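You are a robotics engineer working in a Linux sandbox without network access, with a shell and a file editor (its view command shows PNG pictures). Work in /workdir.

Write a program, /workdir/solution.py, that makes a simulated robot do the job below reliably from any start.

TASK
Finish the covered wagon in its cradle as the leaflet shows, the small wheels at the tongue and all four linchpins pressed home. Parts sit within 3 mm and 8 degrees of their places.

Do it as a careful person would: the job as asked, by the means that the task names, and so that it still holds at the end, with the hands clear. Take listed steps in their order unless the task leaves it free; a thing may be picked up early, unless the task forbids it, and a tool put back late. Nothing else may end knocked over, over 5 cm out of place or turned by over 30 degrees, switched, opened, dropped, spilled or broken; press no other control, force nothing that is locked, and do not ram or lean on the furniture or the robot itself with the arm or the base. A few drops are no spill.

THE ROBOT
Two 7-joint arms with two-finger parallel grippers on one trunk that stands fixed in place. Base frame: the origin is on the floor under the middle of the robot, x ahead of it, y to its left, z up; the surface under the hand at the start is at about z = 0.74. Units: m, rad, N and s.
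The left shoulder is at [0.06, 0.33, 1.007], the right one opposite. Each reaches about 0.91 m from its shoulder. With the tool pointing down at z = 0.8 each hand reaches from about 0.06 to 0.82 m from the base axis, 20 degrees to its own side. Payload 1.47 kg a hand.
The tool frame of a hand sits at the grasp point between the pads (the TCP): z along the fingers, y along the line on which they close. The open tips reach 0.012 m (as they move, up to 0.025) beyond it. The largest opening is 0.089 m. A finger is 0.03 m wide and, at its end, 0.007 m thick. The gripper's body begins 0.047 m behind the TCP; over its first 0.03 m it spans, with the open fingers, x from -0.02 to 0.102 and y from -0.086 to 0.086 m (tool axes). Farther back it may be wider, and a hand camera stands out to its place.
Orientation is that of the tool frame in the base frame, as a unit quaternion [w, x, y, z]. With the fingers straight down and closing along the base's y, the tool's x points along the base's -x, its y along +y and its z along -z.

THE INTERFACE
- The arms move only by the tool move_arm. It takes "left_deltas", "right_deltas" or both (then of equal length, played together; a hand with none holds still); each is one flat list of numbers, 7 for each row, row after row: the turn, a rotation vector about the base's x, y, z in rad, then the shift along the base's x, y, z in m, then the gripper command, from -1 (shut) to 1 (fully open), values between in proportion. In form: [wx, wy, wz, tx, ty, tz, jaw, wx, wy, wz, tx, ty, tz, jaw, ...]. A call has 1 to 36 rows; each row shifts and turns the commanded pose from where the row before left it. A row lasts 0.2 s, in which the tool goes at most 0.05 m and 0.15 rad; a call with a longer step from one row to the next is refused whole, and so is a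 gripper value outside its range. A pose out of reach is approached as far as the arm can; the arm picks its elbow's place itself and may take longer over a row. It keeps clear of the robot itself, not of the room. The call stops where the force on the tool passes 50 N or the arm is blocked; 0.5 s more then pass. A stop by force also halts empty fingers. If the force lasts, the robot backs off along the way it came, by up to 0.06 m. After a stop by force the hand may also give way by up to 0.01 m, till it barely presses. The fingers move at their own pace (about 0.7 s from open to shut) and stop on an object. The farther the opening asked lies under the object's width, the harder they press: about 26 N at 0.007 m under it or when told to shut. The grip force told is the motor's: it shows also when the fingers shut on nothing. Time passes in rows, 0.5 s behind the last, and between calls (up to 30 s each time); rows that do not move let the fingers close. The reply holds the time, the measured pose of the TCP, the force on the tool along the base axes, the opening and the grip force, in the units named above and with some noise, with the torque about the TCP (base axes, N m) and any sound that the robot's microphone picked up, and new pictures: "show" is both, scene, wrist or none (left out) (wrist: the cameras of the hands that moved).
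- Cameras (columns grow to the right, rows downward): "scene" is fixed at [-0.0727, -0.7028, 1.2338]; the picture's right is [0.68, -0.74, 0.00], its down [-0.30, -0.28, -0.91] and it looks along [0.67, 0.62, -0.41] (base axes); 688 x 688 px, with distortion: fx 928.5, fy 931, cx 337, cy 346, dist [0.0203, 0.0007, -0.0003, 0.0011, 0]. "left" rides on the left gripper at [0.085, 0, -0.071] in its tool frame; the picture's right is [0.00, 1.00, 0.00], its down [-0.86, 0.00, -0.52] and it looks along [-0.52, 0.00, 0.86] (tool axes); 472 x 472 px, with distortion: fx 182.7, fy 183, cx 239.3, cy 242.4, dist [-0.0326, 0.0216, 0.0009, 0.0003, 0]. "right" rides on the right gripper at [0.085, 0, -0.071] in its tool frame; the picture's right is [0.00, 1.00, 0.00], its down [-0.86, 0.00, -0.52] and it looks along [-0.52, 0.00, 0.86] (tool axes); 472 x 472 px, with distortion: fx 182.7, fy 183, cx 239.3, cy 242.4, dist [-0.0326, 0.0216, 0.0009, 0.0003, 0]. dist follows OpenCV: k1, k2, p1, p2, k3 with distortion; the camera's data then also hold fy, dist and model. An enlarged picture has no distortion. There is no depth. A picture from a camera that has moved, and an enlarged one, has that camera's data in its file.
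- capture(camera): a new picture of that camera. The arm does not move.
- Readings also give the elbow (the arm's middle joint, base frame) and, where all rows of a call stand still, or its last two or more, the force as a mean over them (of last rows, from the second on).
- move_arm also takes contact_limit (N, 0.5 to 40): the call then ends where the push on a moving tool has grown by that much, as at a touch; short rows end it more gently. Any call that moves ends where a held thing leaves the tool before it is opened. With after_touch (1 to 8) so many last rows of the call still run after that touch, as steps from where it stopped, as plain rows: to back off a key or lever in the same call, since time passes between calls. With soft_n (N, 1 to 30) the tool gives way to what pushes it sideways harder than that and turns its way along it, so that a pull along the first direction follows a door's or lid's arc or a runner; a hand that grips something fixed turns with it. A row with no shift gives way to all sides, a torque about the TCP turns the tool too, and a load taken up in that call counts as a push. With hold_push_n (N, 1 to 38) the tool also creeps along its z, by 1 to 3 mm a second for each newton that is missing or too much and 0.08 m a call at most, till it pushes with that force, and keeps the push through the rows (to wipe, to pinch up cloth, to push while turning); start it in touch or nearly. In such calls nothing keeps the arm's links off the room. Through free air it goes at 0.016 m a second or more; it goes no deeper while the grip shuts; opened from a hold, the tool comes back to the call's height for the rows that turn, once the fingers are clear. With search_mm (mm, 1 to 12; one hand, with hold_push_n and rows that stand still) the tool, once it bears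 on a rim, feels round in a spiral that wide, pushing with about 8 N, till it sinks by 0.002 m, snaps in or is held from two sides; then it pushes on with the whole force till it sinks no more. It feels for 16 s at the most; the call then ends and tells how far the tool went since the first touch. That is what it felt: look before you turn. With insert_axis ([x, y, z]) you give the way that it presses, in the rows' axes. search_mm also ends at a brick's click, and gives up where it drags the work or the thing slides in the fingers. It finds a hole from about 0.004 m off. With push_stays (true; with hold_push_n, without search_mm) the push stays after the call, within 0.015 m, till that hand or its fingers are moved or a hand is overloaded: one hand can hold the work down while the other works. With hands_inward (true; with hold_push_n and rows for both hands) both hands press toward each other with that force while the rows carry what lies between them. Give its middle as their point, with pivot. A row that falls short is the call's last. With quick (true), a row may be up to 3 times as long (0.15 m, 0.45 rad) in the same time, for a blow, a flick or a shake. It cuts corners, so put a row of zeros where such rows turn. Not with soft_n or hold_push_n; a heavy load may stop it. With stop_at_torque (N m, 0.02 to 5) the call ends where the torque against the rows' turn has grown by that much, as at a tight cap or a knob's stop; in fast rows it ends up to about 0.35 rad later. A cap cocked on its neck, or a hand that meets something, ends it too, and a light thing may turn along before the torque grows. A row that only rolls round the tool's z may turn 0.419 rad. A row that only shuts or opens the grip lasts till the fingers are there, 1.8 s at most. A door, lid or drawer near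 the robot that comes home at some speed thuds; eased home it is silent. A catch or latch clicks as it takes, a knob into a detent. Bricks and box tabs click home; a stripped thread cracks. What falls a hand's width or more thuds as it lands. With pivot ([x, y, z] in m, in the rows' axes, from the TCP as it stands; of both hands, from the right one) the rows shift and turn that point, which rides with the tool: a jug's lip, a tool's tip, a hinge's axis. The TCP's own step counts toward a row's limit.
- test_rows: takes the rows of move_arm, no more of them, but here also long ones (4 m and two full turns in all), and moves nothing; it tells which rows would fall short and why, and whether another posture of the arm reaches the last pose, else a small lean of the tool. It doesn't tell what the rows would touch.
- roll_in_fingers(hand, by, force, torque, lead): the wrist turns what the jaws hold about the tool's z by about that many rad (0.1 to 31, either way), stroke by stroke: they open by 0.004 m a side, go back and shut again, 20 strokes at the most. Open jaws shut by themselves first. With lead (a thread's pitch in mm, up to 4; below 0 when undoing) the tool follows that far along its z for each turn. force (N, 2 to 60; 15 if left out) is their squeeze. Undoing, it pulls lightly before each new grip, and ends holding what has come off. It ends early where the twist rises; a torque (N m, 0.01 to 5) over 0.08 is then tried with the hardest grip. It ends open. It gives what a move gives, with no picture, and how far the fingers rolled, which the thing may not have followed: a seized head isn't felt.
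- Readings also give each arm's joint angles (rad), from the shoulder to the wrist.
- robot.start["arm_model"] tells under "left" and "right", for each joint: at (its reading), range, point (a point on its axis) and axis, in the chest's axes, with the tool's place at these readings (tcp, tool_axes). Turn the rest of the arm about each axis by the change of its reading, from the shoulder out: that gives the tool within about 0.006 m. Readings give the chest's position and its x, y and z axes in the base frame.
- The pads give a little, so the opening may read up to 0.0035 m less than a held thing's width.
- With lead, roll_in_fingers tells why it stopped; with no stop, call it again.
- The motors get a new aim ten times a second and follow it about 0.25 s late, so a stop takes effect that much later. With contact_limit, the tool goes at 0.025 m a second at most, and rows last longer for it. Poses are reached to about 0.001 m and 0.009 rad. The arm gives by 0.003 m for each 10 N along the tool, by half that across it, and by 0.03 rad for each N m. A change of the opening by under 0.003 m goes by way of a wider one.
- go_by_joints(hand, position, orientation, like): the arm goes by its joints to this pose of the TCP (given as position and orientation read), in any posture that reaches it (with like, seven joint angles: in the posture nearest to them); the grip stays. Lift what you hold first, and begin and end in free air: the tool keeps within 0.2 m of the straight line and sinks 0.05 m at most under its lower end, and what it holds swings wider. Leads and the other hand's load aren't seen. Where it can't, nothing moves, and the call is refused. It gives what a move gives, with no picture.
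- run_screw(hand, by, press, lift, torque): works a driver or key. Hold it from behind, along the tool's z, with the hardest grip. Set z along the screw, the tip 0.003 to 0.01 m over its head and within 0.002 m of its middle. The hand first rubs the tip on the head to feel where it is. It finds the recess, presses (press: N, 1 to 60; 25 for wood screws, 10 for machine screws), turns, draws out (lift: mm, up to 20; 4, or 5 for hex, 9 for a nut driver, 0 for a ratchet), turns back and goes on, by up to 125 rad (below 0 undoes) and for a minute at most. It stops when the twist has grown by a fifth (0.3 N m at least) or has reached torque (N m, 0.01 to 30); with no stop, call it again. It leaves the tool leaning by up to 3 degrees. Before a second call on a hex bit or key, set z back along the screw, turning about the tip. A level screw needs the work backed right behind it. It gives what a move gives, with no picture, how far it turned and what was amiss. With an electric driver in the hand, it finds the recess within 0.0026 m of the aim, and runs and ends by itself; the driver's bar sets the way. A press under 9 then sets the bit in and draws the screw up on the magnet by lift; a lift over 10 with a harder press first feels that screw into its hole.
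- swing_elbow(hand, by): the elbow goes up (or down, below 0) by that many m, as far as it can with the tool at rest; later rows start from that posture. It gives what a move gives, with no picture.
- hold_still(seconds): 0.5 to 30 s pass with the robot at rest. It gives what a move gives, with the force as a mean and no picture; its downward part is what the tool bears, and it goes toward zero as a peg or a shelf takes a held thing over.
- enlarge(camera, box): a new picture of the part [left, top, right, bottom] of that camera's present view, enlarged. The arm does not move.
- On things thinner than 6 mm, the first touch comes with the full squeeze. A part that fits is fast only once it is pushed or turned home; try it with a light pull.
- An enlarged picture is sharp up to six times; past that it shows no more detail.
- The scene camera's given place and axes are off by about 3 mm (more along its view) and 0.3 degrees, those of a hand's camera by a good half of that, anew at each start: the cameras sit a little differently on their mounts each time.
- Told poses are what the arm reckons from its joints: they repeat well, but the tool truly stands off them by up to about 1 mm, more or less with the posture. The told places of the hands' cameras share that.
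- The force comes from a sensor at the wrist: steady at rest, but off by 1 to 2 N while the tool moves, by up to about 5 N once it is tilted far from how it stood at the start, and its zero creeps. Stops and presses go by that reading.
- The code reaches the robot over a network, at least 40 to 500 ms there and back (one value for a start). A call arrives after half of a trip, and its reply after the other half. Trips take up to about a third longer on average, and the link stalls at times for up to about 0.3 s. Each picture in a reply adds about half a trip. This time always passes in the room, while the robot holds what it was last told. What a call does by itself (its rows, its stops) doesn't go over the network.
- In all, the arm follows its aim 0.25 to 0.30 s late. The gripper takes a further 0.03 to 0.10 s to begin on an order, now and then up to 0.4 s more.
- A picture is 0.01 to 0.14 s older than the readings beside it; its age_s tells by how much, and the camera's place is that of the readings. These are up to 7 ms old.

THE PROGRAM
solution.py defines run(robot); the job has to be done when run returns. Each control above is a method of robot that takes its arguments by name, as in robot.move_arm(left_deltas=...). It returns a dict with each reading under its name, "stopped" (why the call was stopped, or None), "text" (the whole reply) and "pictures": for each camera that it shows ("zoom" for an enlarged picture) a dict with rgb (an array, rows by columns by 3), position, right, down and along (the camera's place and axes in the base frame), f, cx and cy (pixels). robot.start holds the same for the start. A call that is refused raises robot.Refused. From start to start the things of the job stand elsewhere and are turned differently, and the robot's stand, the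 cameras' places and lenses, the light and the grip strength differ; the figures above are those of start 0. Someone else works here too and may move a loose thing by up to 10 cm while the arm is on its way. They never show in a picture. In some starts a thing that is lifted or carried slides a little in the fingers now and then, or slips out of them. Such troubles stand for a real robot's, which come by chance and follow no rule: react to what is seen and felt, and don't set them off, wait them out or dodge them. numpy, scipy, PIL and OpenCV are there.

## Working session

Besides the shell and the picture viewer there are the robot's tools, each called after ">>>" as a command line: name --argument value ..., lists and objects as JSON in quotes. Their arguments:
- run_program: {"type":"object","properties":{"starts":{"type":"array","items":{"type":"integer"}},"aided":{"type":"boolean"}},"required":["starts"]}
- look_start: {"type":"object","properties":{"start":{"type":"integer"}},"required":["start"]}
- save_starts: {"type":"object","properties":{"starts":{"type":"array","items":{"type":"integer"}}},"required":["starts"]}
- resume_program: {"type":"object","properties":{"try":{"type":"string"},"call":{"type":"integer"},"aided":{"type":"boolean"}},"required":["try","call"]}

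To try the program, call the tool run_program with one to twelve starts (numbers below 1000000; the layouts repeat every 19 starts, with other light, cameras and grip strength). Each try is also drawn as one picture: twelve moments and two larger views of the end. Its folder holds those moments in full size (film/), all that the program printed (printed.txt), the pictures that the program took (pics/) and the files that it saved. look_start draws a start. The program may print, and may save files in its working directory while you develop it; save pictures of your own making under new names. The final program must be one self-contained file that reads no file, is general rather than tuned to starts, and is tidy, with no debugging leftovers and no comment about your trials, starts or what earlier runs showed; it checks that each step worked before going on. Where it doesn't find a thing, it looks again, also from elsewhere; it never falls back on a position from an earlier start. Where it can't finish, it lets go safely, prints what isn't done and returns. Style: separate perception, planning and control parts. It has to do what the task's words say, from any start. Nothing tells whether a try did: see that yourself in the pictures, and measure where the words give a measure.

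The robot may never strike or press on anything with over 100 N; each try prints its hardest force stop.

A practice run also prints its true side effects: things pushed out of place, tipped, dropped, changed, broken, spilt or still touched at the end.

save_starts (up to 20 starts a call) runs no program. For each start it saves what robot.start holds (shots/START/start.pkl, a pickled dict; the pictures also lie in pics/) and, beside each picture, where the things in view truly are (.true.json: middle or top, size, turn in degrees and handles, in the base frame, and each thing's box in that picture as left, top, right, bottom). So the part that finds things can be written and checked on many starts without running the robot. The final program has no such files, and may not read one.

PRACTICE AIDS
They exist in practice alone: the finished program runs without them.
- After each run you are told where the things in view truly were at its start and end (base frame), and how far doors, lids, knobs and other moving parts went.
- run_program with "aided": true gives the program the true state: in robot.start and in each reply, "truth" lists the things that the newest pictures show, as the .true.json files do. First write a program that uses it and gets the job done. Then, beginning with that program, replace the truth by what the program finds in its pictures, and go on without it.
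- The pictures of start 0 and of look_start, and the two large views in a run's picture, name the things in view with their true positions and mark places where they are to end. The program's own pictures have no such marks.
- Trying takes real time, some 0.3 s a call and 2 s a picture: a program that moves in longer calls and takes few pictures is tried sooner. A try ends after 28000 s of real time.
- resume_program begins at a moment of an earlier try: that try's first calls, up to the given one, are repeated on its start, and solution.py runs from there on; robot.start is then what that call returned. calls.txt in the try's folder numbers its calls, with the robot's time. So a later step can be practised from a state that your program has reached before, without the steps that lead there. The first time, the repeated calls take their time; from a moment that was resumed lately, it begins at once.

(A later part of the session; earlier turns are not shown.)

```bash
cd /workdir; sed -n 1,330p src/e_control.py
```

```text
# ======================================================================================
# Control
# ======================================================================================

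ATTEMPTS = 16              # steps and retries for one place
AWKWARD = 8                # a direct move that costs more is weighed against a detour
SQUEEZE = 0.008            # the fingers are told to shut by this much more than the part's width
SEARCH = np.array([(0, 0), (0, 0), (1, 0), (-1, 0), (0, 1), (0, -1), (2, 0), (-2, 0)]) * 0.9 * MM      # tries at a hole
PUSHED = {SMALL_WHEEL: 3, LARGE_WHEEL: 3, PIN: 13}      # parts that are pushed home, and how hard (N)


class Trouble(Exception):
    """A step did not go as planned; it may be tried again."""


class Hand:
    """One arm with its gripper and camera."""

    def __init__(self, robot, name):
        self.robot, self.name = robot, name
        self.side = 1 if name == "left" else -1
        self.arm = Arm(robot.start, name)
        self.lens = {key: robot.start["pictures"][name][key] for key in ("f", "cx", "cy")}
        self.pixels = len(robot.start["pictures"][name]["rgb"])
        self.trust, self.white = 0, np.ones(3)
        self.part = self.grasp = self.target = None
        self.mishaps = []
        self._note(robot.start)
        self.aim, self.opening = self.pose, min(self.width, WIDEST)
        self.mount = inverse(self.pose) @ camera_pose(robot.start["pictures"][name])
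        self.park = self.posture(looking((0.32, 0.33 * self.side, 1.32), np.pi))

    def posture(self, pose):
        return self.arm.solve(pose[None], self.arm.seeds(pose[None], 0))[0][0]

    def _ask(self, control, **arguments):
        try:
            return getattr(self.robot, control)(**arguments)
        except self.robot.Refused as refusal:
            raise Trouble(f"the robot refused: {refusal}") from None

    def _note(self, reply):
        w, x, y, z = reply[f"{self.name}_orientation"]
        self.pose = frame(Rotation.from_quat([x, y, z, w]).as_matrix(), reply[f"{self.name}_position"])
        self.joints = np.array(reply[f"{self.name}_joint angles"])
        self.force = np.array(reply[f"{self.name}_force"])
        self.width = reply[f"{self.name}_grip_width"]
        self.stopped, self.snapped = reply["stopped"], "snap" in reply["text"]

    def _check(self):
        """Raises if the last motion was cut short or has cost the hand its part."""
        if self.stopped:
            self.aim = self.pose
        if self.grasp and self.width < self.grasp.widths[0] - 0.003:
            name, self.part, self.grasp = self.part.kind.name, None, None
            raise Trouble(f"the {name} slipped out of the fingers")
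        if self.stopped:
            raise Trouble(f"the {self.name} arm was stopped: {self.stopped}")

    def follow(self, *poses, step=0.04, rest=1, **options):
        """Goes through the poses in straight lines, then rests for some rows."""
        jaw = 2 * self.opening / WIDEST - 1
        rows = []
        for pose in poses:
            turning, shifting = rotation_between(self.aim, pose), (pose - self.aim)[:3, 3]
            count = int(max(np.linalg.norm(shifting) / step, np.linalg.norm(turning) / 0.12) + 0.999)
            rows += [[*(turning / max(count, 1)), *(shifting / max(count, 1)), jaw]] * count
            self.aim = pose
        rows += [[0] * 6 + [jaw]] * rest
        for first in range(0, len(rows), 36):
            flat = [float(value) for row in rows[first:first + 36] for value in row]
            self._note(self._ask("move_arm", **{f"{self.name}_deltas": flat}, **options))
            self._check()
        if self.miss(self.aim) > 0.006:
            self.aim = self.pose

    def miss(self, pose):
        return distance(pose[:3, 3], self.pose[:3, 3])

    def settle(self, pose):
        """Corrects the hand, in free air, until it stands as near to the pose as the arm can."""
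        for _ in range(3):
            if self.miss(pose) > 0.0006 or np.linalg.norm(rotation_between(pose, self.pose)) > 0.012:
                self.aim = self.pose
                self.follow(pose)
        if self.miss(pose) > 0.0015:
            raise Trouble(f"the {self.name} arm falls short of its goal")

    def open_to(self, opening):
        opening = float(np.clip(opening, 0, WIDEST))
        if opening != self.opening:
            self.opening = opening
            self.follow()

    def swing_to(self, joints, splits=2):
        """Goes to a posture by the joints; in halves if the robot finds no way in one go."""
        pose = self.arm.chain(joints[None])[0][0]
        x, y, z, w = Rotation.from_matrix(pose[:3, :3]).as_quat().tolist()
        try:
            self._note(self._ask("go_by_joints", hand=self.name, position=pose[:3, 3].tolist(),
                                 orientation=[w, x, y, z], like=joints.tolist()))
        except Trouble:
            if not splits:
                raise
            for posture in ((self.joints + joints) / 2, joints):
                self.swing_to(posture, splits - 1)
        self.aim = pose if self.miss(pose) < 0.0015 else self.pose
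        self._check()

    def outline(self):
        return outline(self.width, self.grasp)

    def enlarge(self, centre, half):
        """A view of the square of the camera's picture round this pixel."""
        half = int(np.clip(half, self.pixels / 12, self.pixels / 2))
        u, v = np.clip(centre, half, self.pixels - half).astype(int).tolist()
        reply = self._ask("enlarge", camera=self.name, box=[u - half, v - half, u + half, v + half])
        return View(reply["pictures"]["zoom"], self.pose, self.mount, self.width, self.white)

    def photograph(self, points, border):
        """A view that takes in the points and a border round them."""
        seen = apply(inverse(self.pose @ self.mount), np.atleast_2d(points))
        depth = np.maximum(seen[:, 2:], 0.03)
        pixels = seen[:, :2] / depth * self.lens["f"] + (self.lens["cx"], self.lens["cy"])
        half = np.ptp(pixels, axis=0).max() / 2 + border / depth.mean() * self.lens["f"]
        return self.enlarge((pixels.min(0) + pixels.max(0)) / 2, half)

    def calibrate(self):
        """Finds how the camera sits from the open fingers, unless that is well known already."""
        if self.trust < 0.75:
            self.open_to(WIDEST)
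            tips = box((-16, 16), (-51, 51), fingertip(WIDEST) / MM + np.array([-20, 0]))
            mount, support = camera_mount(self.photograph(apply(self.pose, tips), 0.004))
            if support > max(self.trust, 0.4):
                self.mount, self.trust = mount, support


class Pilot:
    """Takes the hands about the bench. One hand works at a time while the other waits high above."""

    def __init__(self, hands, bench):
        self._hands, self.bench, self.active = hands, bench, None

    @property
    def hands(self):
        """Both hands, the working one first."""
        return sorted(self._hands, key=lambda hand: hand is not self.active)

    def relief(self, *without, loose=True):
        return Relief(self.bench.cradle, self.bench.things(without, loose))

    def space(self, hand, relief):
        other = next(other for other in self.hands if other is not hand)
        return Space(hand.arm, relief, other.arm.skeleton(other.park), hand.mishaps)

    def planner(self, *without, tight=False):
        relief = self.relief(*without)
        spaces = {hand: self.space(hand, relief) for hand in self.hands}
        return Planner(self.bench, relief, spaces, tight or any(hand.grasp for hand in self.hands))

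    def lift(self, hand):
        """Draws the hand back from what it encloses and up to where it can travel."""
        relief, points = self.relief(), hand.outline()
        if relief.raised(hand.aim, points)[2, 3] > hand.aim[2, 3] + 0.001:
            back = withdrawn(hand.aim, 0.02)
            hand.follow(back, step=0.008, rest=0)
            hand.follow(relief.raised(back, points))

    def _swing(self, hand, joints, relief):
        route = self.space(hand, relief).route(hand.joints, joints, hand.outline(), hand.park)
        if route is None:
            raise Trouble(f"no free way for the {hand.name} arm")
        for posture in route:
            hand.swing_to(posture)

    def note_mishap(self):
        if self.active:
            self.active.mishaps.append(self.active.target)

    def forget_mishaps(self):
        for hand in self.hands:
            hand.mishaps.clear()

    def park(self):
        if self.active:
            self.lift(self.active)
            self._swing(self.active, self.active.park, self.relief())
            self.active = None

    def glide(self, hand, pose):
        """Takes the hand a short way, over whatever lies between."""
        hand.follow(*self.relief().over(hand.aim, pose, hand.outline()))

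    def hover(self, hand, pose, rise):
        """Takes the hand at least so high above a pose, in a posture from which it can sink to it."""
        if hand is not self.active:
            self.park()
            self.active = hand
        hand.target, relief = pose, self.relief()
        above = relief.raised(shift(rise * EZ) @ pose, hand.outline())
        space = self.space(hand, relief)
        if not space.can_glide(hand.joints, hand.pose, above, pose):
            joints, cost = space.postures(pose[None], min(above[2, 3] - pose[2, 3], Planner.RISE))
            if not np.isfinite(cost[0]):
                raise Trouble(f"the {hand.name} arm cannot reach its goal")
            higher, reached = hand.arm.solve(above[None], joints)
            self.lift(hand)
            self._swing(hand, (higher if reached[0] else joints)[0], relief)
        self.glide(hand, above)

    def visit(self, hands, spot, heading):
        """Takes the first of the empty hands that can get there near a spot, to look along a heading. Gives it."""
        poses = np.array([looking(spot - back * EX, heading + swerve * DEG)
                          for back in (0, 0.04, 0.075) for swerve in (0, 15, -15)])
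        for hand in hands:
            reachable = np.isfinite(self.space(hand, self.relief()).postures(poses)[1])
            if not reachable.any():
                continue
            try:
                self.hover(hand, poses[reachable.argmax()], 0)
            except Trouble as trouble:
                print(f"Looking round: {trouble}")
                continue
            hand.open_to(WIDEST)
            hand.calibrate()
            return hand
        return None


class Surveyor:
    """Takes the pictures from which the bench is known."""

    OUTLOOKS = ((0.45, 0.2, 10), (0.38, 0.22, 25), (0.5, 0.25, 0))      # x, y, lean
    STATIONS = ((-0.1, 0.25, 0), (0.04, 0.25, 0), (-0.03, 0.14, 90), (-0.03, 0.35, -90))     # x, y, heading
    SHIFTS = ((0, 0, 0), (0.03, -0.08, 25), (-0.03, 0.07, -25))

    def __init__(self, pilot):
        self.pilot, self.bench, self.rounds = pilot, pilot.bench, -1

    @staticmethod
    def _overview(hands, x, y, lean):
        """One whole view from each hand, high over its half of the bench."""
        views = []
        for hand in hands:
            hand.swing_to(hand.posture(looking((x, y * hand.side, 1.08), 15 * DEG * hand.side, lean * DEG)))
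            hand.follow()
        for hand in hands:
            hand.calibrate()
            views.append(hand.enlarge((hand.pixels / 2,) * 2, hand.pixels / 2))
            views[-1].white = hand.white = white_of(views[-1])
        for hand in hands:
            hand.swing_to(hand.park)
        return views

    @classmethod
    def discover(cls, hands):
        """The bench with the wagon and the leaflet, or None if no outlook shows the wagon."""
        for outlook in cls.OUTLOOKS:
            try:
                views = cls._overview(hands, *outlook)
            except Trouble as trouble:
                print(f"Looking round: {trouble}")
                continue
            wagon = find_wagon(views)
            if wagon.support > 0.25:
                bench = Bench(on_table(wagon.pose))
                bench.furniture[LEAFLET] = on_table(find_leaflet(bench.cradle, views).pose)
                return bench
        return None

    def _tour(self):
        """Views of the whole bench from some stations over each half of it, which differ from round to round."""
        views = []
        self.rounds += 1
        for hand in self.pilot.hands:
            for x, y, heading in np.add(self.STATIONS, self.SHIFTS[self.rounds % len(self.SHIFTS)]):
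                spot = apply(self.bench.cradle, (x, y * hand.side, 0.24))
                if self.pilot.visit([hand], spot, heading * DEG * hand.side):
                    views += [hand.enlarge(np.multiply((u, 0.32), hand.pixels), 0.265 * hand.pixels)
                              for u in (0.3, 0.715)]
        return views

    def survey(self):
        """Finds the loose parts anew; while some are missing or doubtful it looks again from elsewhere."""
        bench, views = self.bench, []
        for _ in self.SHIFTS:
            views += self._tour()
            if not self.rounds:
                bench.wagon = refine_wagon(bench.cradle, views)
            for side, board in BOARDS.items():
                found = find_board(side, bench.cradle, views)
                if found.support > 0.3:
                    bench.furniture[board] = on_table(found.pose)
            bench.take_stock(find_parts(bench, self.pilot.relief(loose=False), views))
            if sum(part.merit > SURE_MERIT for part in bench.loose) + len(bench.mounted) == len(PLACES):
                break

    def inspect(self):
        """Finds the body and all parts on it anew, from its four corners."""
        bench, views = self.bench, []
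        span = apply(bench.wagon, box((-75, 95), (-60, 60), (45, 110)))
        for side, x in ((-1, -0.06), (-1, 0.06), (1, 0.06), (1, -0.06)):
            hand = self.pilot.visit(self.pilot.hands, apply(bench.cradle, (x, side * 0.04, 0.18)), -side * 90 * DEG)
            views += [hand.photograph(span, 0)] if hand else []
        self._find_body(views, least=0.1)      # parts that fell on the body may hide much of it
        for place in PLACES:
            self._find_mounted(place, views)

    def _find_body(self, views, load=(), least=0.25):
        found = find_body(self.bench, views, load)
        if found.support < least:
            raise Trouble("the wagon does not show clearly")
        self.bench.wagon = found.pose

    def _find_mounted(self, place, views):
        found = find_mounted(self.bench, place, views)
        if found:
            self.bench.mounted[place] = inverse(self.bench.wagon) @ found.pose
        else:
            self.bench.mounted.pop(place, None)

    def look_at_part(self, hand, part, pick):
        """Finds a loose part exactly, from over the spot where the hand will take it and from beside that.

        A part that lies well off the spot counts as examined only after a look from its new place.
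        """
        self.pilot.hover(hand, withdrawn(pick, 0.02), 0.03)
        hand.open_to(WIDEST)
```

```bash
cd /workdir; sed -n 331,700p src/e_control.py
```

```text
        border, above = 1.7 * part.kind.shape.radius + 0.008, hand.aim
        views = [hand.photograph(part.centre, border)]
        aside = 0.06 * above[:3, 1] * np.sign(above[:3, 1] @ (np.array([0.4, 0, 0]) - above[:3, 3]) or 1)
        self.pilot.glide(hand, self.pilot.relief().raised(shift(aside + 0.02 * EZ) @ above, hand.outline()))
        views.append(hand.photograph(part.centre, border))
        pose = find_again(part, self.bench, self.pilot.relief(loose=False), views)
        if pose is None:
            self.bench.phantoms.append(part)
            raise Trouble(f"the {part.kind.name} is not where it was seen")
        part.pose, part.examined = pose, distance(part.kind.centre(pose), part.centre) < 0.008

    def look_at_wagon(self, hand, place, earlier=()):
        """Finds the wagon's body exactly, round a place. Gives the views."""
        span = np.array([place.kind.centre(place.before(length)) for length in (0, place.stroke)])
        span = np.vstack([span, span[0] * (0.6, 0.3, 1)])
        views = [*earlier, hand.photograph(apply(self.bench.wagon, span), place.kind.shape.radius + 0.02)]
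        load = [(place.kind.shape, view.gripper[1] @ hand.grasp.held[0]) for view in views if hand.grasp]
        self._find_body(views, load)
        return views

    def look_in_hand(self, hand):
        """Finds how the part truly sits in the fingers."""
        kind, held = hand.part.kind, hand.grasp.held[0]
        view = hand.photograph(apply(hand.pose @ held, kind.shape.corners), 0.008)
        found = find_held(self.bench, kind, held, view)
        if found.support < 0.12:
            raise Trouble(f"the {kind.name} does not sit in the fingers as it should")
        hand.grasp = Grasps.single(kind, inverse(hand.pose) @ found.pose, hand.grasp.widths[0])

    def look_at_place(self, hand, place):
        """Finds how far a part on the wagon is from home, and likewise the wheel that it keeps on."""
        views = self.look_at_wagon(hand, place)
        for seen in [other for other in PLACES if place in (other, other.keeper)]:
            self._find_mounted(seen, views)
            if seen not in self.bench.mounted:
                raise Trouble(f"the {seen.name} is not in its place")


class Assembler:
    """Brings the parts to the wagon one by one."""

    def __init__(self, pilot, surveyor):
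        self.pilot, self.surveyor, self.bench = pilot, surveyor, pilot.bench
        self.attempts, self.pressed, self.touched = collections.Counter(), set(), False

    def unfinished(self):
        """The places whose parts are not home, in the leaflet's order."""
        return [place for place in PLACES
                if not place.is_home(self.bench.mounted) or (place.kind is PIN and place not in self.pressed)]

    def next_place(self):
        """The first unfinished place, or None. A part that is on, but has used up its attempts, stays as it is."""
        return next((place for place in self.unfinished()
                     if place not in self.bench.mounted or self.attempts[place] < ATTEMPTS), None)

    def assemble(self):
        """Works on place after place, until an inspection finds nothing more to do or a part cannot be put on."""
        doubt = True
        while self.attempts[place := self.next_place()] < ATTEMPTS:
            if not self.attempts[place]:
                self.pilot.forget_mishaps()
            self.attempts[place] += 1
            try:
                self.free_hand()
                if (doubt and self.touched) or place is None:
                    self.surveyor.inspect()
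                    if self.next_place() is None:
                        return
                if doubt or place is None:
                    self.surveyor.survey()
                elif place in self.bench.mounted and place.kind in PUSHED:
                    self.push_home(place)
                else:
                    self.bring(place)
                doubt = False
            except Trouble as trouble:
                print(f"{place.name if place else 'inspection'}: {trouble}")
                self.pilot.note_mishap()
                doubt = True

    def choose(self, place):
        """The next move for a place: straight to it, by way of a perch, out of a corner, or to make room."""
        parts = [part for part in self.bench.loose if part.kind is place.kind]
        neighbours = [other for other, part in itertools.product(self.bench.loose, parts)
                      if other is not part and distance(other.centre, part.centre) < 0.07]
        planner = self.pilot.planner
        move = cheapest(planner(part).direct(part, place) for part in parts)
        if not move or move.cost > AWKWARD:
            move = cheapest([move, *(planner(part).detour(part, place) for part in parts)])
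        move = (move or cheapest(planner(part, tight=True).rescue(part) for part in parts)
                or cheapest(planner(part, tight=True).rescue(part) for part in neighbours))
        if not move:
            raise Trouble(f"no {place.kind.name} was found that can be brought")
        return move

    def bring(self, place):
        """Takes a part to the place, or a step nearer to it."""
        if place in self.bench.mounted:
            self.bench.loose.append(Part(place.kind, self.bench.wagon @ self.bench.mounted.pop(place)))
        move = self.choose(place)
        if not move.part.examined:
            self.surveyor.look_at_part(move.hand, move.part, move.pick)
            planner = self.pilot.planner(move.part, tight=move.gap < PICK_GAP)
            move.pick = planner.nearest(move.grasp, move.part.pose, move.pick, move.gap)
            if move.pick is None or not move.part.examined:
                return
        self.pick(move)
        if move.perch is None:
            self.put_on(move.hand, place, move.short)
        else:
            self.surveyor.look_in_hand(move.hand)
            self.set_down(move.hand, move.perch)

    def pick(self, move):
        """Closes the fingers on the part, checks its width, and lifts it."""
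        hand, width, before = move.hand, move.grasp.widths[0], withdrawn(move.pick, 0.02)
        self.pilot.hover(hand, before, 0.01)
        hand.open_to(width + 2 * move.gap)
        self.touched = True
        hand.follow(before, move.pick, step=0.005, contact_limit=6)
        hand.settle(move.pick)
        hand.open_to(width - SQUEEZE)
        if abs(hand.width - width + 0.0005) > 0.002:
            raise Trouble(f"the fingers did not close on the {move.part.kind.name}")
        error = (inverse(hand.pose) @ move.pick)[:3, 3] * (1, 0, 1)
        hand.part, hand.grasp = move.part, Grasps.single(move.part.kind, shift(error) @ move.grasp.held[0], width)
        self.bench.loose.remove(move.part)
        self.pilot.lift(hand)

    def release(self, hand):
        """Opens the fingers a little and draws them away."""
        width, hand.part, hand.grasp = hand.width, None, None
        hand.open_to(width + 2 * RELEASE_GAP + 0.0005)
        self.pilot.lift(hand)

    def set_down(self, hand, pose):
        """Sets the held part down on the bench, in this pose if it can."""
        tool = self.pilot.planner().letting_go(hand, hand.grasp, pose, hand.pose)
        if tool is None:
            raise Trouble(f"no room to set the {hand.part.kind.name} down")
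        part, before = hand.part, withdrawn(tool, 0.02)
        self.pilot.hover(hand, before, 0.01)
        try:
            hand.follow(before, tool, step=0.003, contact_limit=4)
        except Trouble:
            if not hand.grasp or hand.miss(tool) > 0.006:
                raise
        pose = part.kind.levelled(hand.pose @ hand.grasp.held[0], 15 * DEG)
        drop = self.pilot.relief().clearance(apply(pose, part.kind.points), 0)
        self.bench.loose.append(Part(part.kind, shift(-max(drop, 0) * EZ) @ pose))
        self.release(hand)

    def free_hand(self):
        """After trouble: sets down what the hand still holds, or opens it, and lifts it clear."""
        hand = self.pilot.active
        if hand and hand.grasp:
            self.pilot.lift(hand)
            self.set_down(hand, shift(0.0005 * EZ) @ hand.part.pose)
        elif hand:
            if hand.width > hand.opening + 0.002:
                hand.open_to(hand.width + 2 * RELEASE_GAP)
            self.pilot.lift(hand)

    def leave(self):
        """Empties the hand and takes it away."""
        for step in (self.free_hand, self.pilot.park):
            try:
                step()
            except Trouble as trouble:
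                print(f"Leaving: {trouble}")

    def goal(self, hand, place, tool):
        """The tool pose, near a given one, in which to let go of the held part; and how far from home that is."""
        planner = self.pilot.planner()
        for short in place.shorts:
            goal = planner.nearest(hand.grasp, self.bench.wagon @ place.before(short), tool, RELEASE_GAP)
            if goal is not None:
                return goal, short
        raise Trouble(f"the {place.kind.name} sits badly in the fingers")

    def put_on(self, hand, place, short):
        """Carries the held part to the wagon, measures both, and puts it on."""
        costs, goals = self.pilot.planner().onto(hand.grasp, place, short)[hand]
        if not np.isfinite(costs[0]):
            raise Trouble(f"the {place.kind.name} cannot go on as it is held")
        self.pressed.discard(place)
        way = self.bench.wagon[:3, :3] @ place.way
        self.pilot.hover(hand, shift(-(place.stroke - short + LEAD) * way) @ goals[0], 0.035)
        self.surveyor.look_in_hand(hand)
        views = self.surveyor.look_at_wagon(hand, place)
        goal, short = self.goal(hand, place, goals[0])
        self.sink(hand, shift(-(place.stroke - short + LEAD + 0.002) * way) @ goal)
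        short = self.insert(hand, place, goal, views)
        self.bench.mounted[place] = place.before(short)
        self.release(hand)
        if not (short and place.kind in PUSHED):
            self.surveyor.look_at_place(hand, place)

    @staticmethod
    def sink(hand, pose):
        """Goes level until it is over the pose, and then down to it, ready to stop at a touch."""
        hand.follow(shift((hand.aim - pose)[2, 3] * EZ) @ pose, pose, step=0.005, contact_limit=6)

    def insert(self, hand, place, goal, views):
        """Measures the part and the wagon again and feeds the part on. Gives how far from home that leaves it.

        Where the part meets the rim, it is drawn back, measured anew and tried a little aside.
        """
        for deeper, aside in SEARCH:
            self.surveyor.look_in_hand(hand)
            self.surveyor.look_at_wagon(hand, place, views)
            goal, short = self.goal(hand, place, goal)
            way = self.bench.wagon[:3, :3] @ place.way
            across = unit(np.cross(way, goal[:3, :3] @ (hand.grasp.held[0][:3, 3] - EYE)))
            aim = shift(deeper * np.cross(across, way) + aside * across) @ goal
            back = place.stroke - short + LEAD
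            hand.follow(shift(-back * way) @ aim, step=0.005)
            if self.feed(hand, place, aim, way, short):
                return short
            hand.follow(shift(((aim - hand.aim)[:3, 3] @ way - back - 0.002) * way) @ hand.aim, step=0.005)
            views = []
        raise Trouble(f"the {place.kind.name} does not go on")

    def feed(self, hand, place, goal, way, short):
        """Advances step by step, steering by the readings until the part enters and by the side force after.

        Tells whether the part went on.
        """
        nose = hand.grasp.held[0][:3, 3]
        overrun = 0.004 if place.kind is PIN and not short else 0
        hand.follow(rest=3)
        zero, yielded = hand.force, 0.0
        for count in range(40):
            error = apply(goal, nose) - apply(hand.pose, nose)
            left, push = error @ way, (zero - hand.force) @ way
            depth = place.stroke - short - left
            astray, side = error - left * way, hand.force - zero + push * way
            if place.kind is PIN and hand.snapped:
                self.pressed.add(place)
                overrun = 0.002
            blocked = push > resistance(place.kind, depth)
            if left + overrun < 0.0003 or blocked and (left < 0.002 or place.kind is PIN and depth > 0.006):
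                return True
            step = min(0.0012 if depth < 0.004 else 0.002 if way[2] < -0.5 else 0.0035, left + overrun + 0.0002)
            if np.linalg.norm(side) > 0.7 and yielded < 0.0025:
                aside, step = (0.00045 * unit(side), -0.0002) if blocked else (0.00015 * side, step)
                yielded += np.linalg.norm(aside)
            elif blocked:
                break
            else:
                aside = 0.5 * astray * (depth < 0.001 and not yielded and np.linalg.norm(astray) > 0.0003)
                step *= count > 3 or np.linalg.norm(aside) < 0.0004
            hand.follow(shift(aside + step * way) @ hand.aim)
        return False

    def push_home(self, place):
        """Pushes a wheel or a pin the rest of the way with the fingers."""
        short = max(0, place.remaining(self.bench.mounted[place]))
        move = self.pilot.planner(place).push(place, short)
        if not move:
            raise Trouble(f"the {place.name} cannot be reached")
        hand, wagon = move.hand, self.bench.wagon
        way = wagon[:3, :3] @ place.way
        self.pilot.hover(hand, shift(-(short + LEAD) * way) @ move.pick, 0.045)
        hand.open_to(WIDEST)
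        self.surveyor.look_at_place(hand, place)
        goal = self.bench.wagon @ inverse(wagon) @ move.pick
        hand.open_to(move.grasp.widths[0])
        self.sink(hand, shift(-(max(0, place.remaining(self.bench.mounted[place])) + LEAD) * way) @ goal)
        hand.follow(rest=3)
        zero = hand.force
        for _ in range(25):
            left = (goal - hand.pose)[:3, 3] @ way
            hand.follow(shift((0.004 if left > 0.004 and place.kind is not PIN else 0.0012) * way) @ hand.aim)
            if hand.snapped:
                hand.follow(shift(0.0015 * way) @ hand.aim)
            elif (zero - hand.force) @ way < PUSHED[place.kind] and left > -0.005:
                continue
            self.pressed.add(place)
            break
        self.bench.mounted[place] = place.pose
        back = shift(-0.006 * way) @ hand.aim
        hand.follow(back, self.pilot.relief().raised(shift(0.04 * EZ) @ back, hand.outline()), step=0.015)
        hand.open_to(WIDEST)
        self.surveyor.look_at_place(hand, place)


def resistance(kind, depth):
    """The most force (N) that a part needs at this depth if it is going on properly."""
    if kind is PIN:
        return 5 if depth < 0.006 else PUSHED[PIN]
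    return 2.5


def run(robot):
    hands = [Hand(robot, "right"), Hand(robot, "left")]
    bench = Surveyor.discover(hands)
    if bench is None:
        print("Nothing is done: the wagon was not found")
        return
    pilot = Pilot(hands, bench)
    assembler = Assembler(pilot, Surveyor(pilot))
    try:
        assembler.assemble()
    finally:
        assembler.leave()
    if assembler.unfinished():
        print("Not done:", ", ".join(place.name for place in assembler.unfinished()))
```

```bash
cd /workdir/dev; cat t_body.py; echo -----; cat t_bias.py; echo -----; cat t_again.py; echo ----; cat ro.py; cat lg.sh; ls /workdir; ls /workdir/* -d; df -h /workdir
```

```text
from ro import *
def job(run):
    o=[];n=0;cs=cases(run);first=[c for c in cs if c['f']=='parts'][0];C=B(first['bench']).cradle
    for c in cs:
        if c['f']=='body':
            b=B(c['bench']);vs=[V(run,k) for k in c['views']];n+=1
            f=find_body(b,vs,[(KINDS[i].shape,p) for i,p in c['screens']])
            if distance(apply(f.pose,0.06*EZ),apply(c['out'],0.06*EZ))>0.0004 or np.linalg.norm(rotation_between(f.pose,c['out']))>0.5*DEG:
                o.append(f"{run[4:]} {c['views']} s{f.support:.2f} new {d6(f.pose,C,0.06*EZ)} old {d6(c['out'],C,0.06*EZ)}")
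    return o+[f'{run} {n}']
if __name__=='__main__':
    from multiprocessing import Pool
    np.set_printoptions(precision=1,floatmode='fixed')
    runs=sys.argv[1:] or sorted(d.split('/')[-1] for d in glob.glob('/workdir/runs/0*') if d.split('/')[-1]>='017')
    for o in Pool(2).imap(job,runs):
        for l in o: print(l,flush=True)
-----
from ro import *
def job(run):
    o=[];prev=None
    for c in cases(run):
        if c['f']=='again': prev=None
        if c['f']=='held' and prev is None:
            prev=1;b=B(c['bench']);kind=KINDS[c['kind']];v=V(run,c['views'][0]);T=v.gripper[1];g=T@c['held']
            if distance(kind.centre(g),kind.centre(c['out']))>0.002: continue
            ray=unit(kind.centre(g)-v.eye);ax=np.c_[np.cross(T[:3,1],ray),T[:3,1],ray]
            P=c['out']
            for _ in range(2): f=fit(kind.shape,P,[v],leeway((1,0.3,3),(1,1.5,1),T[:3,:3]),0.0006,0.00012,b.things(loose=False));P=f.pose
            o.append((kind.name,run[4:],c['views'][0],(kind.centre(P)-kind.centre(g))@ray*1e3,f.support))
    return o
if __name__=='__main__':
    from multiprocessing import Pool
    runs=sorted(d.split('/')[-1] for d in glob.glob('/workdir/runs/0*') if d.split('/')[-1]>='012')
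    R=sum(Pool(2).map(job,runs),[])
    for k in KINDS:
        d=np.array([r[3] for r in R if r[0]==k.name]);print(k.name,len(d),np.percentile(d,[5,25,50,75,95]),np.mean([r[4] for r in R if r[0]==k.name]).round(2))
    print([(r[1][5:],r[2],round(float(r[3]),1)) for r in R if r[0]=='seat'])
-----
from ro import *
def job(run):
    o=[];n=0
    for c in cases(run):
        if c['f']=='again' and c['out'] is not None:
            b=B(c['bench']);p=b.loose[c['part']];kind=p.kind;n+=1
            vs=[V(run,n) for n in c['views']];ground=Relief(b.cradle,b.things(loose=False))
            r=find_again(p,b,ground,vs)
            if r is None: o.append(f"{run} {c['views']} {kind.name} None")
            elif distance(kind.centre(r),kind.centre(c['out']))>0.0005 or kind.twist(r,c['out'])>1.5*DEG: o.append(f"{run} {c['views']} {kind.name} {d6(r,c['out'],kind.shape.middle)} tw{kind.twist(r,c['out'])/DEG:.0f}")
        if c['f']=='held':
            b=B(c['bench']);kind=KINDS[c['kind']];r=find_held(b,kind,c['held'],V(run,c['views'][0])).pose
            if distance(kind.centre(r),kind.centre(c['out']))>0.0004 or kind.twist(r,c['out'])>1.5*DEG: o.append(f"{run} held {c['views']} {kind.name} {d6(r,c['out'],kind.shape.middle)} tw{kind.twist(r,c['out'])/DEG:.0f}")
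    return o+[f'{run} {n}']
if __name__=='__main__':
    from multiprocessing import Pool
    runs=sys.argv[1:] or sorted(d.split('/')[-1] for d in glob.glob('/workdir/runs/0*') if d.split('/')[-1]>='016')
    for o in Pool(2).imap(job,runs):
        for l in o: print(l,flush=True)
----
"""helpers on recorded runs (rec.py)"""
import sys,pickle,cv2,numpy as np,glob
src=''.join(open(f).read() for f in sorted(glob.glob('/workdir/src/*.py')))
exec(compile(src,'sol','exec'))
from mont import mont
np.set_printoptions(precision=2, suppress=True, linewidth=200)
def rawv(run,n): return pickle.load(open(f'/workdir/runs/{run}/v{n:03d}.pkl','rb'))
def V(run,n):
    r=rawv(run,n)
    if 'mount' not in r:
        k=0 if (r['offset'][0,3]<0 or n==0) else 2
        c=rawv(run,k); r['mount']=inverse(c['tool'])@camera_pose(c['picture'])@rawv(run,k+1)['offset']
    v=View(r['picture'],r['tool'],r['mount'],r['opening'],r['white']); v.raw=r['picture']['rgb']; v.number=n; return v
def cases(run): return pickle.load(open(f'/workdir/runs/{run}/cases.pkl','rb'))
def B(s):
    b=Bench(s['wagon']); b.furniture={[LEAFLET,BOARDS[-1],BOARDS[1]][i]:p for i,p in s['furniture']}
    b.loose=[Part(KINDS[i],p) for i,p in s['loose']]; b.mounted={PLACES[i]:p for i,p in s['mounted'].items()}; return b
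def over(v,items,size=None,gain=1.0,screens=()):
    im=np.clip(v.raw.astype(float)*gain,0,255).astype(np.uint8).copy(); k=1
    if size: k=size/len(im); im=cv2.resize(im,(size,size),interpolation=cv2.INTER_CUBIC)
    for shape,pose,col in items:
        e=Edges(shape,pose,v,screens,0)
        for p in e.pixels: cv2.circle(im,tuple(np.round(((p+0.5)*k-0.5)*16).astype(int)),14,col,-1,cv2.LINE_AA,4)
    cv2.putText(im,str(v.number),(4,22),0,0.8,(255,0,255),2)
    return im
def d6(a,b,c=np.zeros(3),R=np.eye(3)):
    return str(R.T @ (apply(a, c) - apply(b, c)) * 1000) + str(R.T @ rotation_between(b, a) / DEG)
#!/bin/bash
# unusual lines of a run's log
for r in "$@"; do echo "== $r"; python3 - "$r" <<'P'
import sys,re
L=open(f'/workdir/runs/{sys.argv[1]}/log.txt').read().split('\n')
for l in L:
    show=any(k in l for k in ('!!','REFUSED','STOP','MISSING','False','PERCH','Traceback','Error','heard','END','DROP','None'))
    m=re.search(r'\] \w+ c([\d.]+)',l)
    if m and float(m[1])>5: show=True
    m=re.match(r'  held \d+ s([\d.]+) L\d+ \[([^\]]*)\]',l)
    if m and (float(m[1])<0.22 or max(abs(float(x)) for x in m[2].split())>1.6): show=True
    m=re.match(r'  again .* m([\d.]+) \[([^\]]*)\]',l)
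    if m and (float(m[1])<0.5 or max(abs(float(x)) for x in m[2].split())>4): show=True
    m=re.match(r'  body .* s([\d.]+)',l)
    if m and float(m[1])<0.35: show=True
    m=re.match(r'  mounted .* s([\d.]+) p([\d.]+)',l)
    if m and (float(m[1])<0.27 or float(m[2])<0.35): show=True
    if l.startswith('calib') and float(l.split()[2][1:])<0.7: show=True
    if show: print(l[:150 if 'False' in l or 'END' in l else 190])
print('snaps',sum('SNAP' in l for l in L))
P
done
__pycache__
dev
dump.py
pics
runs
shots
solution.py
src
start0
/workdir/__pycache__
/workdir/dev
/workdir/dump.py
/workdir/pics
/workdir/runs
/workdir/shots
/workdir/solution.py
/workdir/src
/workdir/start0
Filesystem      Size  Used Avail Use% Mounted on
/dev/vda        252G  6.4G   75G   8% /
```

```bash
cd /workdir/runs; ls; for r in 01[2-9]*; do echo "== $r"; awk '/^seat \[/{s=1} /^hood \[/{h=1} s&&!h&&/  body/{last=$0} h&&!p{print last; p=1} h&&/mounted|PARTS/{exit} h&&(/  body/||/True|False/){print}' $r/log.txt | sed -e 's/ *[-0-9.]*:[-0-9.]*\/[0-9.]*\(a[0-9.]*\)\?//g' | cut -c1-110; done 2>/dev/null | head -190
```

```text
002_start0
003_start0
004_start0
005_start0
005_start12
005_start3
005_start4
006_start0
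007_start0
008_start1
008_start6
008_start8
009_start0
009_start10
009_start11
009_start12
009_start13
009_start16
009_start17
009_start3
009_start4
009_start5
009_start7
009_start9
010_start5
011_start5
012_start9
013_start19
013_start31
013_start32
014_start22
014_start23
014_start26
015_start25
015_start27
015_start42
016_start10
016_start11
016_start17
017_start1
017_start16
017_start2
018_start14
018_start15
018_start18
018_start2
019_start100
019_start101
019_start102
019_start103
019_start104
019_start105
019_start106
019_start107
019_start108
019_start109
== 012_start9
  body [100] s0.66 L643 [-0.4 -0.7 -0.3][-0.2 -0.2 -1.0] #570
  body [104] s0.60 L535 [-0.8  0.0 -0.3][ 0.0  0.3 -0.8] #587
  body [104, 106] s0.50 L824 [-0.8 -0.0 -0.3][ 0.1  0.2 -0.8] #590
 True lean-0 cant-0 cam-1 off [-0.0  0.0  0.3]
  body [107] s0.55 L369 [-0.7 -0.2 -0.3][-0.2  0.4 -0.8] #606
== 013_start19
  body [100] s0.62 L893 [ 1.2  1.1 -0.3][ 0.0 -0.0  0.2] #538
  body [104] s0.39 L435 [ 1.4  1.6 -0.0][ 0.2 -0.0  0.1] #554
  body [104, 106] s0.31 L501 [1.5 1.6 0.0][ 0.2 -0.2  0.1] #557
 True lean-15 cant0 cam180 off [ 0.6 -0.0  0.2]
  body [107] s0.42 L213 [ 1.2  1.2 -0.8][0.3 0.5 0.0] #573
== 013_start31
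  body [129] s0.58 L760 [-0.9 -0.3  0.3][-0.1 -0.1  0.2] #717
  body [133] s0.58 L533 [-1.8  0.5  0.4][0.1 0.3 0.3] #734
  body [133, 135] s0.41 L825 [-1.6  0.4  0.0][ 0.2 -0.3  0.3] #737
 True lean1 cant0 cam-0 off [ 0.0 -0.1  0.1]
  body [136] s0.57 L371 [-2.0  0.2  0.2][-0.2  0.0  0.3] #752
== 013_start32
  body [131] s0.69 L630 [0.8 0.5 0.1][ 0.2 -0.3  0.1] #648
  body [135] s0.58 L521 [ 1.1  1.9 -0.7][ 0.3 -0.1  0.1] #664
  body [135, 137] s0.41 L841 [1.9 1.3 3.1][ 0.4  0.0 -0.0] #667
 True lean-1 cant-0 cam-0 off [-0.5 -0.1 -0.0]
  body [138] s0.45 L367 [1.7 1.7 1.3][ 1.8  0.3 -0.4] #683
== 014_start22
  body [100] s0.66 L642 [-1.2  1.3 -0.4][ 0.1 -0.3  0.2] #533
  body [107] s0.51 L28 [-1.0  1.3 -0.7][ 0.1 -0.1  0.2] #575
  body [107, 109] s0.46 L35 [-1.0  1.3 -0.7][ 0.0 -0.0  0.2] #578
 True lean45 cant0 cam0 off [ 0.4  0.2 -0.2]
  body [110] s0.42 L196 [-0.5  1.1 -0.4][ 0.4 -0.4  0.2] #593
== 014_start23
== 014_start26
  body [123] s0.59 L762 [-1.1  0.9  0.2][-0.3  0.3  0.5] #603
  body [127] s0.64 L283 [-3.4  1.8  1.8][0.4 2.3 0.5] #620
  body [127, 129] s0.40 L431 [-3.5  1.6  2.4][0.4 2.4 0.6] #623
 True lean12 cant-1 cam0 off [ 0.9 -0.1 -0.1]
  body [130] s0.37 L312 [-3.4  1.5  1.3][-0.1  1.5  0.5] #638
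== 015_start25
  body [131] s0.64 L642 [ 1.0 -1.3  0.9][-0.2 -0.4  0.0] #638
  body [135] s0.65 L552 [0.2 0.1 0.3][ 0.1 -0.1  0.1] #655
  body [135, 137] s0.55 L908 [0.1 0.0 0.1][0.2 0.1 0.1] #658
 True lean-0 cant0 cam-0 off [0.1 0.8 0.3]
  body [138] s0.62 L366 [-0.1 -0.0  0.4][-0.0  0.2  0.2] #673
== 015_start27
  body [126] s0.61 L697 [-0.3  0.3 -0.7][0.1 0.2 0.1] #602
  body [129, 130, 131, 132] s0.55 L5600 [1.4 0.3 0.1][ 0.1 -0.0  0.1] #626
== 015_start42
  body [131] s0.43 L597 [1.8 1.3 1.1][-0.1 -0.3 -0.3] #646
  body [135] s0.43 L703 [1.3 1.6 0.6][ 0.3 -0.1 -0.2] #666
  body [135, 137] s0.35 L1067 [1.2 1.6 0.7][ 0.2 -0.0 -0.1] #669
 True lean-15 cant0 cam0 off [0.0 0.4 0.2]
  body [138] s0.47 L429 [1.1 1.6 0.4][0.1 0.1 0.0] #685
== 016_start10
  body [176] s0.58 L906 [0.5 0.1 0.2][-0.1 -0.2  0.1] #706
  body [180] s0.51 L547 [-0.3  0.2  0.1][ 0.2 -0.1 -0.0] #723
  body [180, 182] s0.46 L838 [-0.4  0.1  0.1][ 0.3 -0.1 -0.0] #726
 True lean-0 cant-0 cam-0 off [ 0.4 -0.2 -0.0]
  body [183] s0.49 L368 [-0.0  0.2  0.2][-0.1  0.4  0.0] #741
== 016_start11
== 016_start17
  body [180] s0.65 L896 [0.5 1.6 0.4][ 0.0 -0.1  0.1] #750
  body [183, 184, 185, 186] s0.20 L5360 [-0.4  0.2  0.6][ 0.4 -0.1 -0.2] #780
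  body [187, 188, 189, 190] s0.21 L5428 [-0.5  0.5  1.1][ 0.6 -0.0 -0.2] #790
  body [191, 192, 193, 194] s0.20 L5410 [-0.7  0.3  1.1][ 0.7 -0.2 -0.2] #800
  body [195, 196, 197, 198] s0.22 L5406 [-0.4  0.4  1.0][ 0.7 -0.1 -0.2] #810
  body [199, 200, 201, 202] s0.21 L5398 [-0.5  0.3  0.7][ 0.7 -0.2 -0.1] #820
  body [203, 204, 205, 206] s0.21 L5401 [-0.6  0.1  0.9][ 0.6 -0.2 -0.1] #830
  body [207, 208, 209, 210] s0.21 L5437 [-0.7  0.6  1.2][ 0.8 -0.1 -0.1] #840
  body [211, 212, 213, 214] s0.20 L5439 [-0.6  0.7  1.2][ 1.0 -0.2 -0.2] #850
  body [215, 216, 217, 218] s0.21 L5399 [-0.6  0.3  0.9][ 0.7  0.0 -0.2] #860
  body [219, 220, 221, 222] s0.20 L5445 [-0.4  0.5  1.2][ 0.8 -0.0 -0.2] #870
  body [223, 224, 225, 226] s0.22 L5425 [-0.6  0.4  1.2][ 0.6 -0.2 -0.2] #880
  body [227, 228, 229, 230] s0.21 L5443 [-0.6  0.5  1.2][ 0.7 -0.2 -0.1] #890
  body [231, 232, 233, 234] s0.23 L5421 [-0.6  0.4  1.0][ 0.7 -0.2 -0.1] #900
  body [235, 236, 237, 238] s0.20 L5417 [-0.6  0.4  1.2][ 0.6 -0.1 -0.1] #910
  body [239, 240, 241, 242] s0.21 L5440 [-0.2  0.7  0.9][ 0.8 -0.1 -0.2] #920
== 017_start1
  body [179] s0.56 L480 [-0.5  0.8  0.5][ 0.0 -0.2 -0.1] #798
  body [182, 183, 184, 185] s0.51 L5476 [-0.1  1.3  0.4][ 0.2 -0.0  0.0] #827
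== 017_start16
  body [218] s0.52 L460 [-0.3 -1.5  0.1][-0.2 -0.1  0.3] #854
  body [222] s0.62 L556 [ 1.2 -1.0 -0.7][ 0.2 -0.0  0.1] #872
  body [222, 224] s0.52 L826 [ 1.3 -1.1 -0.8][ 0.2 -0.2  0.1] #875
 True lean1 cant-1 cam-0 off [0.2 0.1 0.2]
  body [225] s0.56 L365 [ 1.3 -0.7 -1.1][0.1 0.3 0.2] #891
== 017_start2
== 018_start14
  body [100] s0.56 L889 [-0.5  1.1  0.6][-0.2 -0.3  0.5] #522
  body [104] s0.59 L536 [-1.0  0.8  0.3][ 0.2 -0.3  0.5] #542
  body [104, 106] s0.43 L835 [-1.1  0.7  0.1][ 0.3 -0.3  0.4] #545
 True lean0 cant-0 cam0 off [-0.1  0.5  0.3]
  body [107] s0.55 L369 [-1.1  0.9  0.1][0.1 0.2 0.4] #561
== 018_start15
  body [102] s0.62 L625 [-1.0  1.7 -0.4][ 0.2 -0.1  0.1] #558
  body [106] s0.62 L543 [-0.2  1.1 -0.2][ 0.2 -0.1  0.1] #574
  body [106, 108] s0.52 L827 [-0.3  1.1  0.2][ 0.3 -0.2  0.2] #577
 True lean-0 cant0 cam0 off [ 0.1 -0.4  0.1]
  body [109] s0.64 L361 [-0.1  1.3 -0.0][0.1 0.1 0.3] #592
== 018_start18
  body [122] s0.60 L849 [0.5 0.1 0.8][ 0.2 -0.3 -0.0] #591
  body [126] s0.52 L512 [0.0 0.5 0.7][ 0.2  0.1 -0.1] #608
  body [126, 128] s0.53 L823 [0.0 0.4 0.5][ 0.3 -0.0 -0.1] #611
 True lean-0 cant-0 cam-0 off [-0.0  0.5 -0.1]
  body [129] s0.48 L370 [0.1 0.5 0.4][-0.3  0.1 -0.0] #627
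== 018_start2
  body [104] s0.62 L575 [-0.7 -0.5 -0.1][0.1 0.0 0.3] #563
  body [108] s0.57 L462 [-0.5 -0.6 -0.3][0.1 0.1 0.1] #579
  body [108, 110] s0.51 L674 [-0.4 -0.5 -0.3][0.0 0.2 0.1] #582
 True lean7 cant-0 cam0 off [ 0.2 -0.0  0.4]
  body [111] s0.57 L356 [-0.4 -0.5 -0.2][-0.1  0.5  0.2] #598
== 019_start100
  body [122] s0.65 L669 [ 0.8  0.2 -0.5][0.2 0.0 0.2] #599
  body [126] s0.09 L548 [ 0.4  0.3 -0.4][ 0.4 -0.1  0.4] #616
  body [127, 128, 129, 130] s0.57 L5404 [ 0.6  0.7 -0.4][-0.0  0.0  0.5] #633
== 019_start101
  body [103] s0.64 L626 [-1.1  1.0 -0.3][ 0.1 -0.2  0.1] #572
  body [107] s0.62 L545 [-1.3  0.8 -0.3][ 0.3  0.2 -0.1] #589
  body [107, 109] s0.51 L826 [-1.3  0.8 -0.5][ 0.3  0.2 -0.2] #592
 True lean-0 cant0 cam-0 off [0.2 0.2 0.4]
  body [110] s0.59 L378 [-1.2  0.8 -0.7][ 0.1  0.5 -0.2] #607
== 019_start102
  body [142] s0.59 L707 [-0.1  1.7  0.2][-0.1 -0.2  0.4] #724
  body [146] s0.58 L204 [-2.8  3.1 -0.6][0.4 0.8 0.3] #742
  body [146, 148] s0.37 L407 [-2.8  3.0 -0.4][-0.0  1.2  0.3] #745
 True lean13 cant0 cam0 off [ 0.8 -0.0 -0.2]
  body [149] s0.42 L300 [-2.6  2.7 -2.4][ 0.1 -0.8  0.1] #760
== 019_start103
  body [100] s0.60 L708 [-3.8  0.6 -1.5][0.2 0.4 0.3] #521
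  body [104] s0.55 L472 [-2.0  1.3  0.2][ 0.3 -0.4  0.1] #538
  body [104, 106] s0.48 L671 [-2.2  1.0 -0.2][ 0.1 -0.3  0.1] #541
 True lean8 cant-1 cam0 off [0.2 0.0 0.9]
  body [107] s0.49 L344 [-2.0  1.0  0.7][-0.1  0.4  0.2] #556
== 019_start104
== 019_start105
== 019_start106
  body [112] s0.59 L541 [-0.8 -0.5 -0.4][-0.0  0.3  0.3] #617
  body [116] s0.56 L542 [-0.4 -0.1 -0.2][0.2 0.1 0.2] #634
  body [116, 118] s0.45 L839 [-0.4 -0.1 -0.1][ 0.2 -0.1  0.1] #637
 True lean-0 cant-0 cam-0 off [-0.0 -0.1 -0.2]
  body [119] s0.59 L367 [-0.6  0.0 -0.2][-0.1  0.2  0.2] #652
== 019_start107
  body [103] s0.58 L751 [-1.7  1.5  0.6][-0.0 -0.0  0.8] #554
  body [107] s0.58 L540 [-2.3  1.2  0.2][ 0.2 -0.2  0.5] #571
  body [107, 109] s0.54 L814 [-2.2  1.1  0.2][ 0.3 -0.2  0.4] #574
 True lean1 cant1 cam0 off [ 0.2 -0.2  0.1]
  body [110] s0.50 L368 [-1.7  1.2 -0.2][-0.0  0.0  0.5] #590
== 019_start108
  body [103] s0.68 L627 [ 0.4  0.8 -0.2][ 0.1 -0.2  0.1] #557
  body [107] s0.62 L551 [ 0.8 -0.2 -0.9][ 0.2 -0.1  0.1] #574
  body [107, 109] s0.54 L817 [ 0.7 -0.3 -1.1][ 0.1 -0.1  0.0] #577
 True lean-0 cant0 cam-0 off [-0.0  0.1  0.2]
  body [110] s0.58 L376 [ 0.9 -0.3 -0.9][-0.3  0.3  0.0] #594
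== 019_start109
  body [100] s0.57 L885 [-1.3 -0.3  0.4][ 0.1 -0.1  0.3] #540
  body [104] s0.55 L542 [-1.9 -0.4 -0.8][-0.1  0.2  0.5] #557
  body [104, 106] s0.46 L908 [-1.9 -0.4 -0.4][0.0 0.3 0.5] #560
 True lean-0 cant0 cam0 off [0.3 0.8 0.3]
  body [107] s0.50 L367 [-1.6 -0.4 -0.4][-0.1  0.3  0.5] #578
```

```bash
cd /workdir/runs; awk '/^hood \[/{h=1} h' 019_start100/log.txt | grep -v mounted | cut -c1-200 | head -40; echo; awk '/^hood \[/{h=1} h' 015_start27/log.txt | cut -c1-200 | head -30
```

```text
hood [call 599, 1296s] right c1.3 short0 lean-8 cant4 cam-48 held [0.0 0.0 3.9] at [  70.2 -387.8   35.8]
  again [123, 124] m0.56 [-14.5 -44.3  -6.6][-2.7 -7.1 -6.4] low-0.8 tw10
  held 125 s0.23 L956 [0.2 0.0 0.4][-0.1 -3.3  0.1]
  body [126] s0.09 L548 [ 0.4  0.3 -0.4][ 0.4 -0.1  0.4] #616
!! hood: the wagon does not show clearly
  STOP 619 move_arm stopped in row 22 (right hand): the force on the tool changed by as much as was asked; the commanded pose now lies on the row's line, as far along as the tool got
  body [127, 128, 129, 130] s0.57 L5404 [ 0.6  0.7 -0.4][-0.0  0.0  0.5] #633
PARTS 131 146 ho[  72 -454   30]t0
hood [call 665, 1395s] right c1.2 short0 lean-7 cant-0 cam-54 held [-0.7  0.0  8.0] at [  71.7 -453.5   30.0]
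  again [147, 148] m0.85 [ 0.0  0.2 -2.6][ 0.0  0.0 -0.2] low-2.6 tw0
  held 149 s0.38 L952 [-0.3  0.1 -1.7][-0.2  0.3 -0.1]
  body [150] s0.47 L491 [ 0.2  0.7 -1.3][-0.0  1.1  0.3] #684
  held 151 s0.41 L961 [ 0.0 -0.0 -0.1][ 0.1 -0.1 -0.0]
  body [150, 152] s0.31 L526 [ 0.4  0.8 -1.2][0.4 0.8 0.7] #687
 10.3:-0.0/0.2a0.6 9.0:-0.1/0.0a0.6 8.9:-0.3/0.1a1.2 8.6:-0.2/0.3a0.5 7.0:-0.2/0.0a0.4 5.7:-0.1/0.1a0.6 4.4:-0.1/0.1 2.6:-0.1/0.2 0.9:1.2/0.5 0.7:3.1/0.4 True lean-7 cant0 cam-180 off [0.3 0.6 0.7]
  body [153] s0.45 L285 [ 1.0  0.5 -1.2][-0.0  0.4  0.5] #703
  body [154, 155, 156, 157] s0.45 L3110 [ 0.4  0.7 -0.2][-0.1  0.1  0.5] #714
END 715 1497 cpu 178 {'go_by_joints': [84.0, 282.0, 366.0], 'move_arm': [473.0, 671.0, 646.0], 'enlarge': [158.0, 160.0, 0.0]}

hood [call 602, 1237s] right c2.0 short0 lean17 cant-7 cam45 held [0.7 0.0 8.0] at [  29.8 -356.9   37.5]
  again [127, 128] m0.76 [ 0.0  0.1 -0.3][ 0.6  0.3 -0.0] low-0.6 tw1
  STOP 615 go_by_joints stopped (right hand): the held thing left the tool; the commanded pose is now the measured one
!! hood: the hood slipped out of the fingers
  body [129, 130, 131, 132] s0.55 L5600 [1.4 0.3 0.1][ 0.1 -0.0  0.1] #626
  mounted left front wheel 129 s0.46 p0.66 L781 [-0.0 -1.4 -0.6][-0.2 -0.2 -0.3]
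  mounted left rear wheel 129 s0.50 p0.73 L988 [-0.2 -1.1 -0.9][-0.3  0.2 -0.1]
  mounted left front linchpin 129 s0.55 p0.91 L135 [-0.2  0.1 -0.7][-0.7  0.2 -0.0]
  mounted left rear linchpin 129 s0.57 p0.94 L113 [ 0.0  0.2 -0.8][-0.1 -0.1 -0.0]
  mounted right front wheel 129 s0.44 p0.65 L749 [-0.2  1.2 -0.5][ 0.3 -0.0  0.1]
  mounted right rear wheel 129 s0.52 p0.73 L998 [ 0.0  0.5 -1.0][ 0.5  0.2 -0.2]
  mounted right front linchpin 129 s0.55 p0.96 L117 [-0.1 -0.1 -0.6][-0.0  0.1  0.1]
  mounted right rear linchpin 129 s0.57 p0.96 L117 [ 0.1 -0.2 -0.8][ 1.1 -0.1  0.0]
  mounted left barrel 129 s0.48 p0.80 L951 [-0.5 -0.2 -0.2][ 0.0  0.0 -0.2]
  mounted right barrel 129 s0.49 p0.78 L931 [ 0.4 -0.1 -0.2][ 0.3 -0.1  0.3]
  mounted seat 129 s0.42 p0.90 L1405 [-0.0 -0.4 -0.1][-0.3  0.3 -0.0]
PARTS 133 148 ho[-207  541  130]t95
hood [call 658, 1350s] left c5.0 short0 PERCH lean-21 cant-5 cam-93 held [-7.0 -0.0 11.8] at [-207.0  541.3  129.9]
  again [149, 150] m0.31 None
!! hood: the hood is not where it was seen
  body [151, 152, 153, 154] s0.54 L5475 [1.1 0.4 0.0][ 0.1 -0.0  0.0] #679
  mounted left front wheel 151 s0.46 p0.66 L784 [-0.1 -1.5 -0.5][-0.2 -0.0 -0.0]
  mounted left rear wheel 151 s0.50 p0.74 L963 [-0.3 -0.9 -0.9][-0.3 -0.1  0.1]
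  mounted left front linchpin 151 s0.52 p0.92 L130 [-0.3  0.1 -0.9][-0.7 -0.2  0.0]
  mounted left rear linchpin 151 s0.50 p0.88 L117 [-0.1  0.2 -0.9][-0.5  0.8  0.0]
  mounted right front wheel 151 s0.41 p0.67 L780 [ 0.2  1.2 -0.4][ 0.3 -0.2  0.0]
  mounted right rear wheel 151 s0.51 p0.71 L985 [ 0.3  0.6 -0.8][ 0.6  0.4 -0.4]
  mounted right front linchpin 151 s0.46 p0.90 L127 [ 0.2 -0.1 -1.0][ 0.5 -0.5  0.0]
  mounted right rear linchpin 151 s0.50 p0.96 L124 [ 0.2 -0.1 -0.6][ 0.8 -0.3  0.1]
  mounted left barrel 151 s0.41 p0.77 L939 [-0.5 -0.0 -0.1][ 0.3  0.7 -0.0]
```

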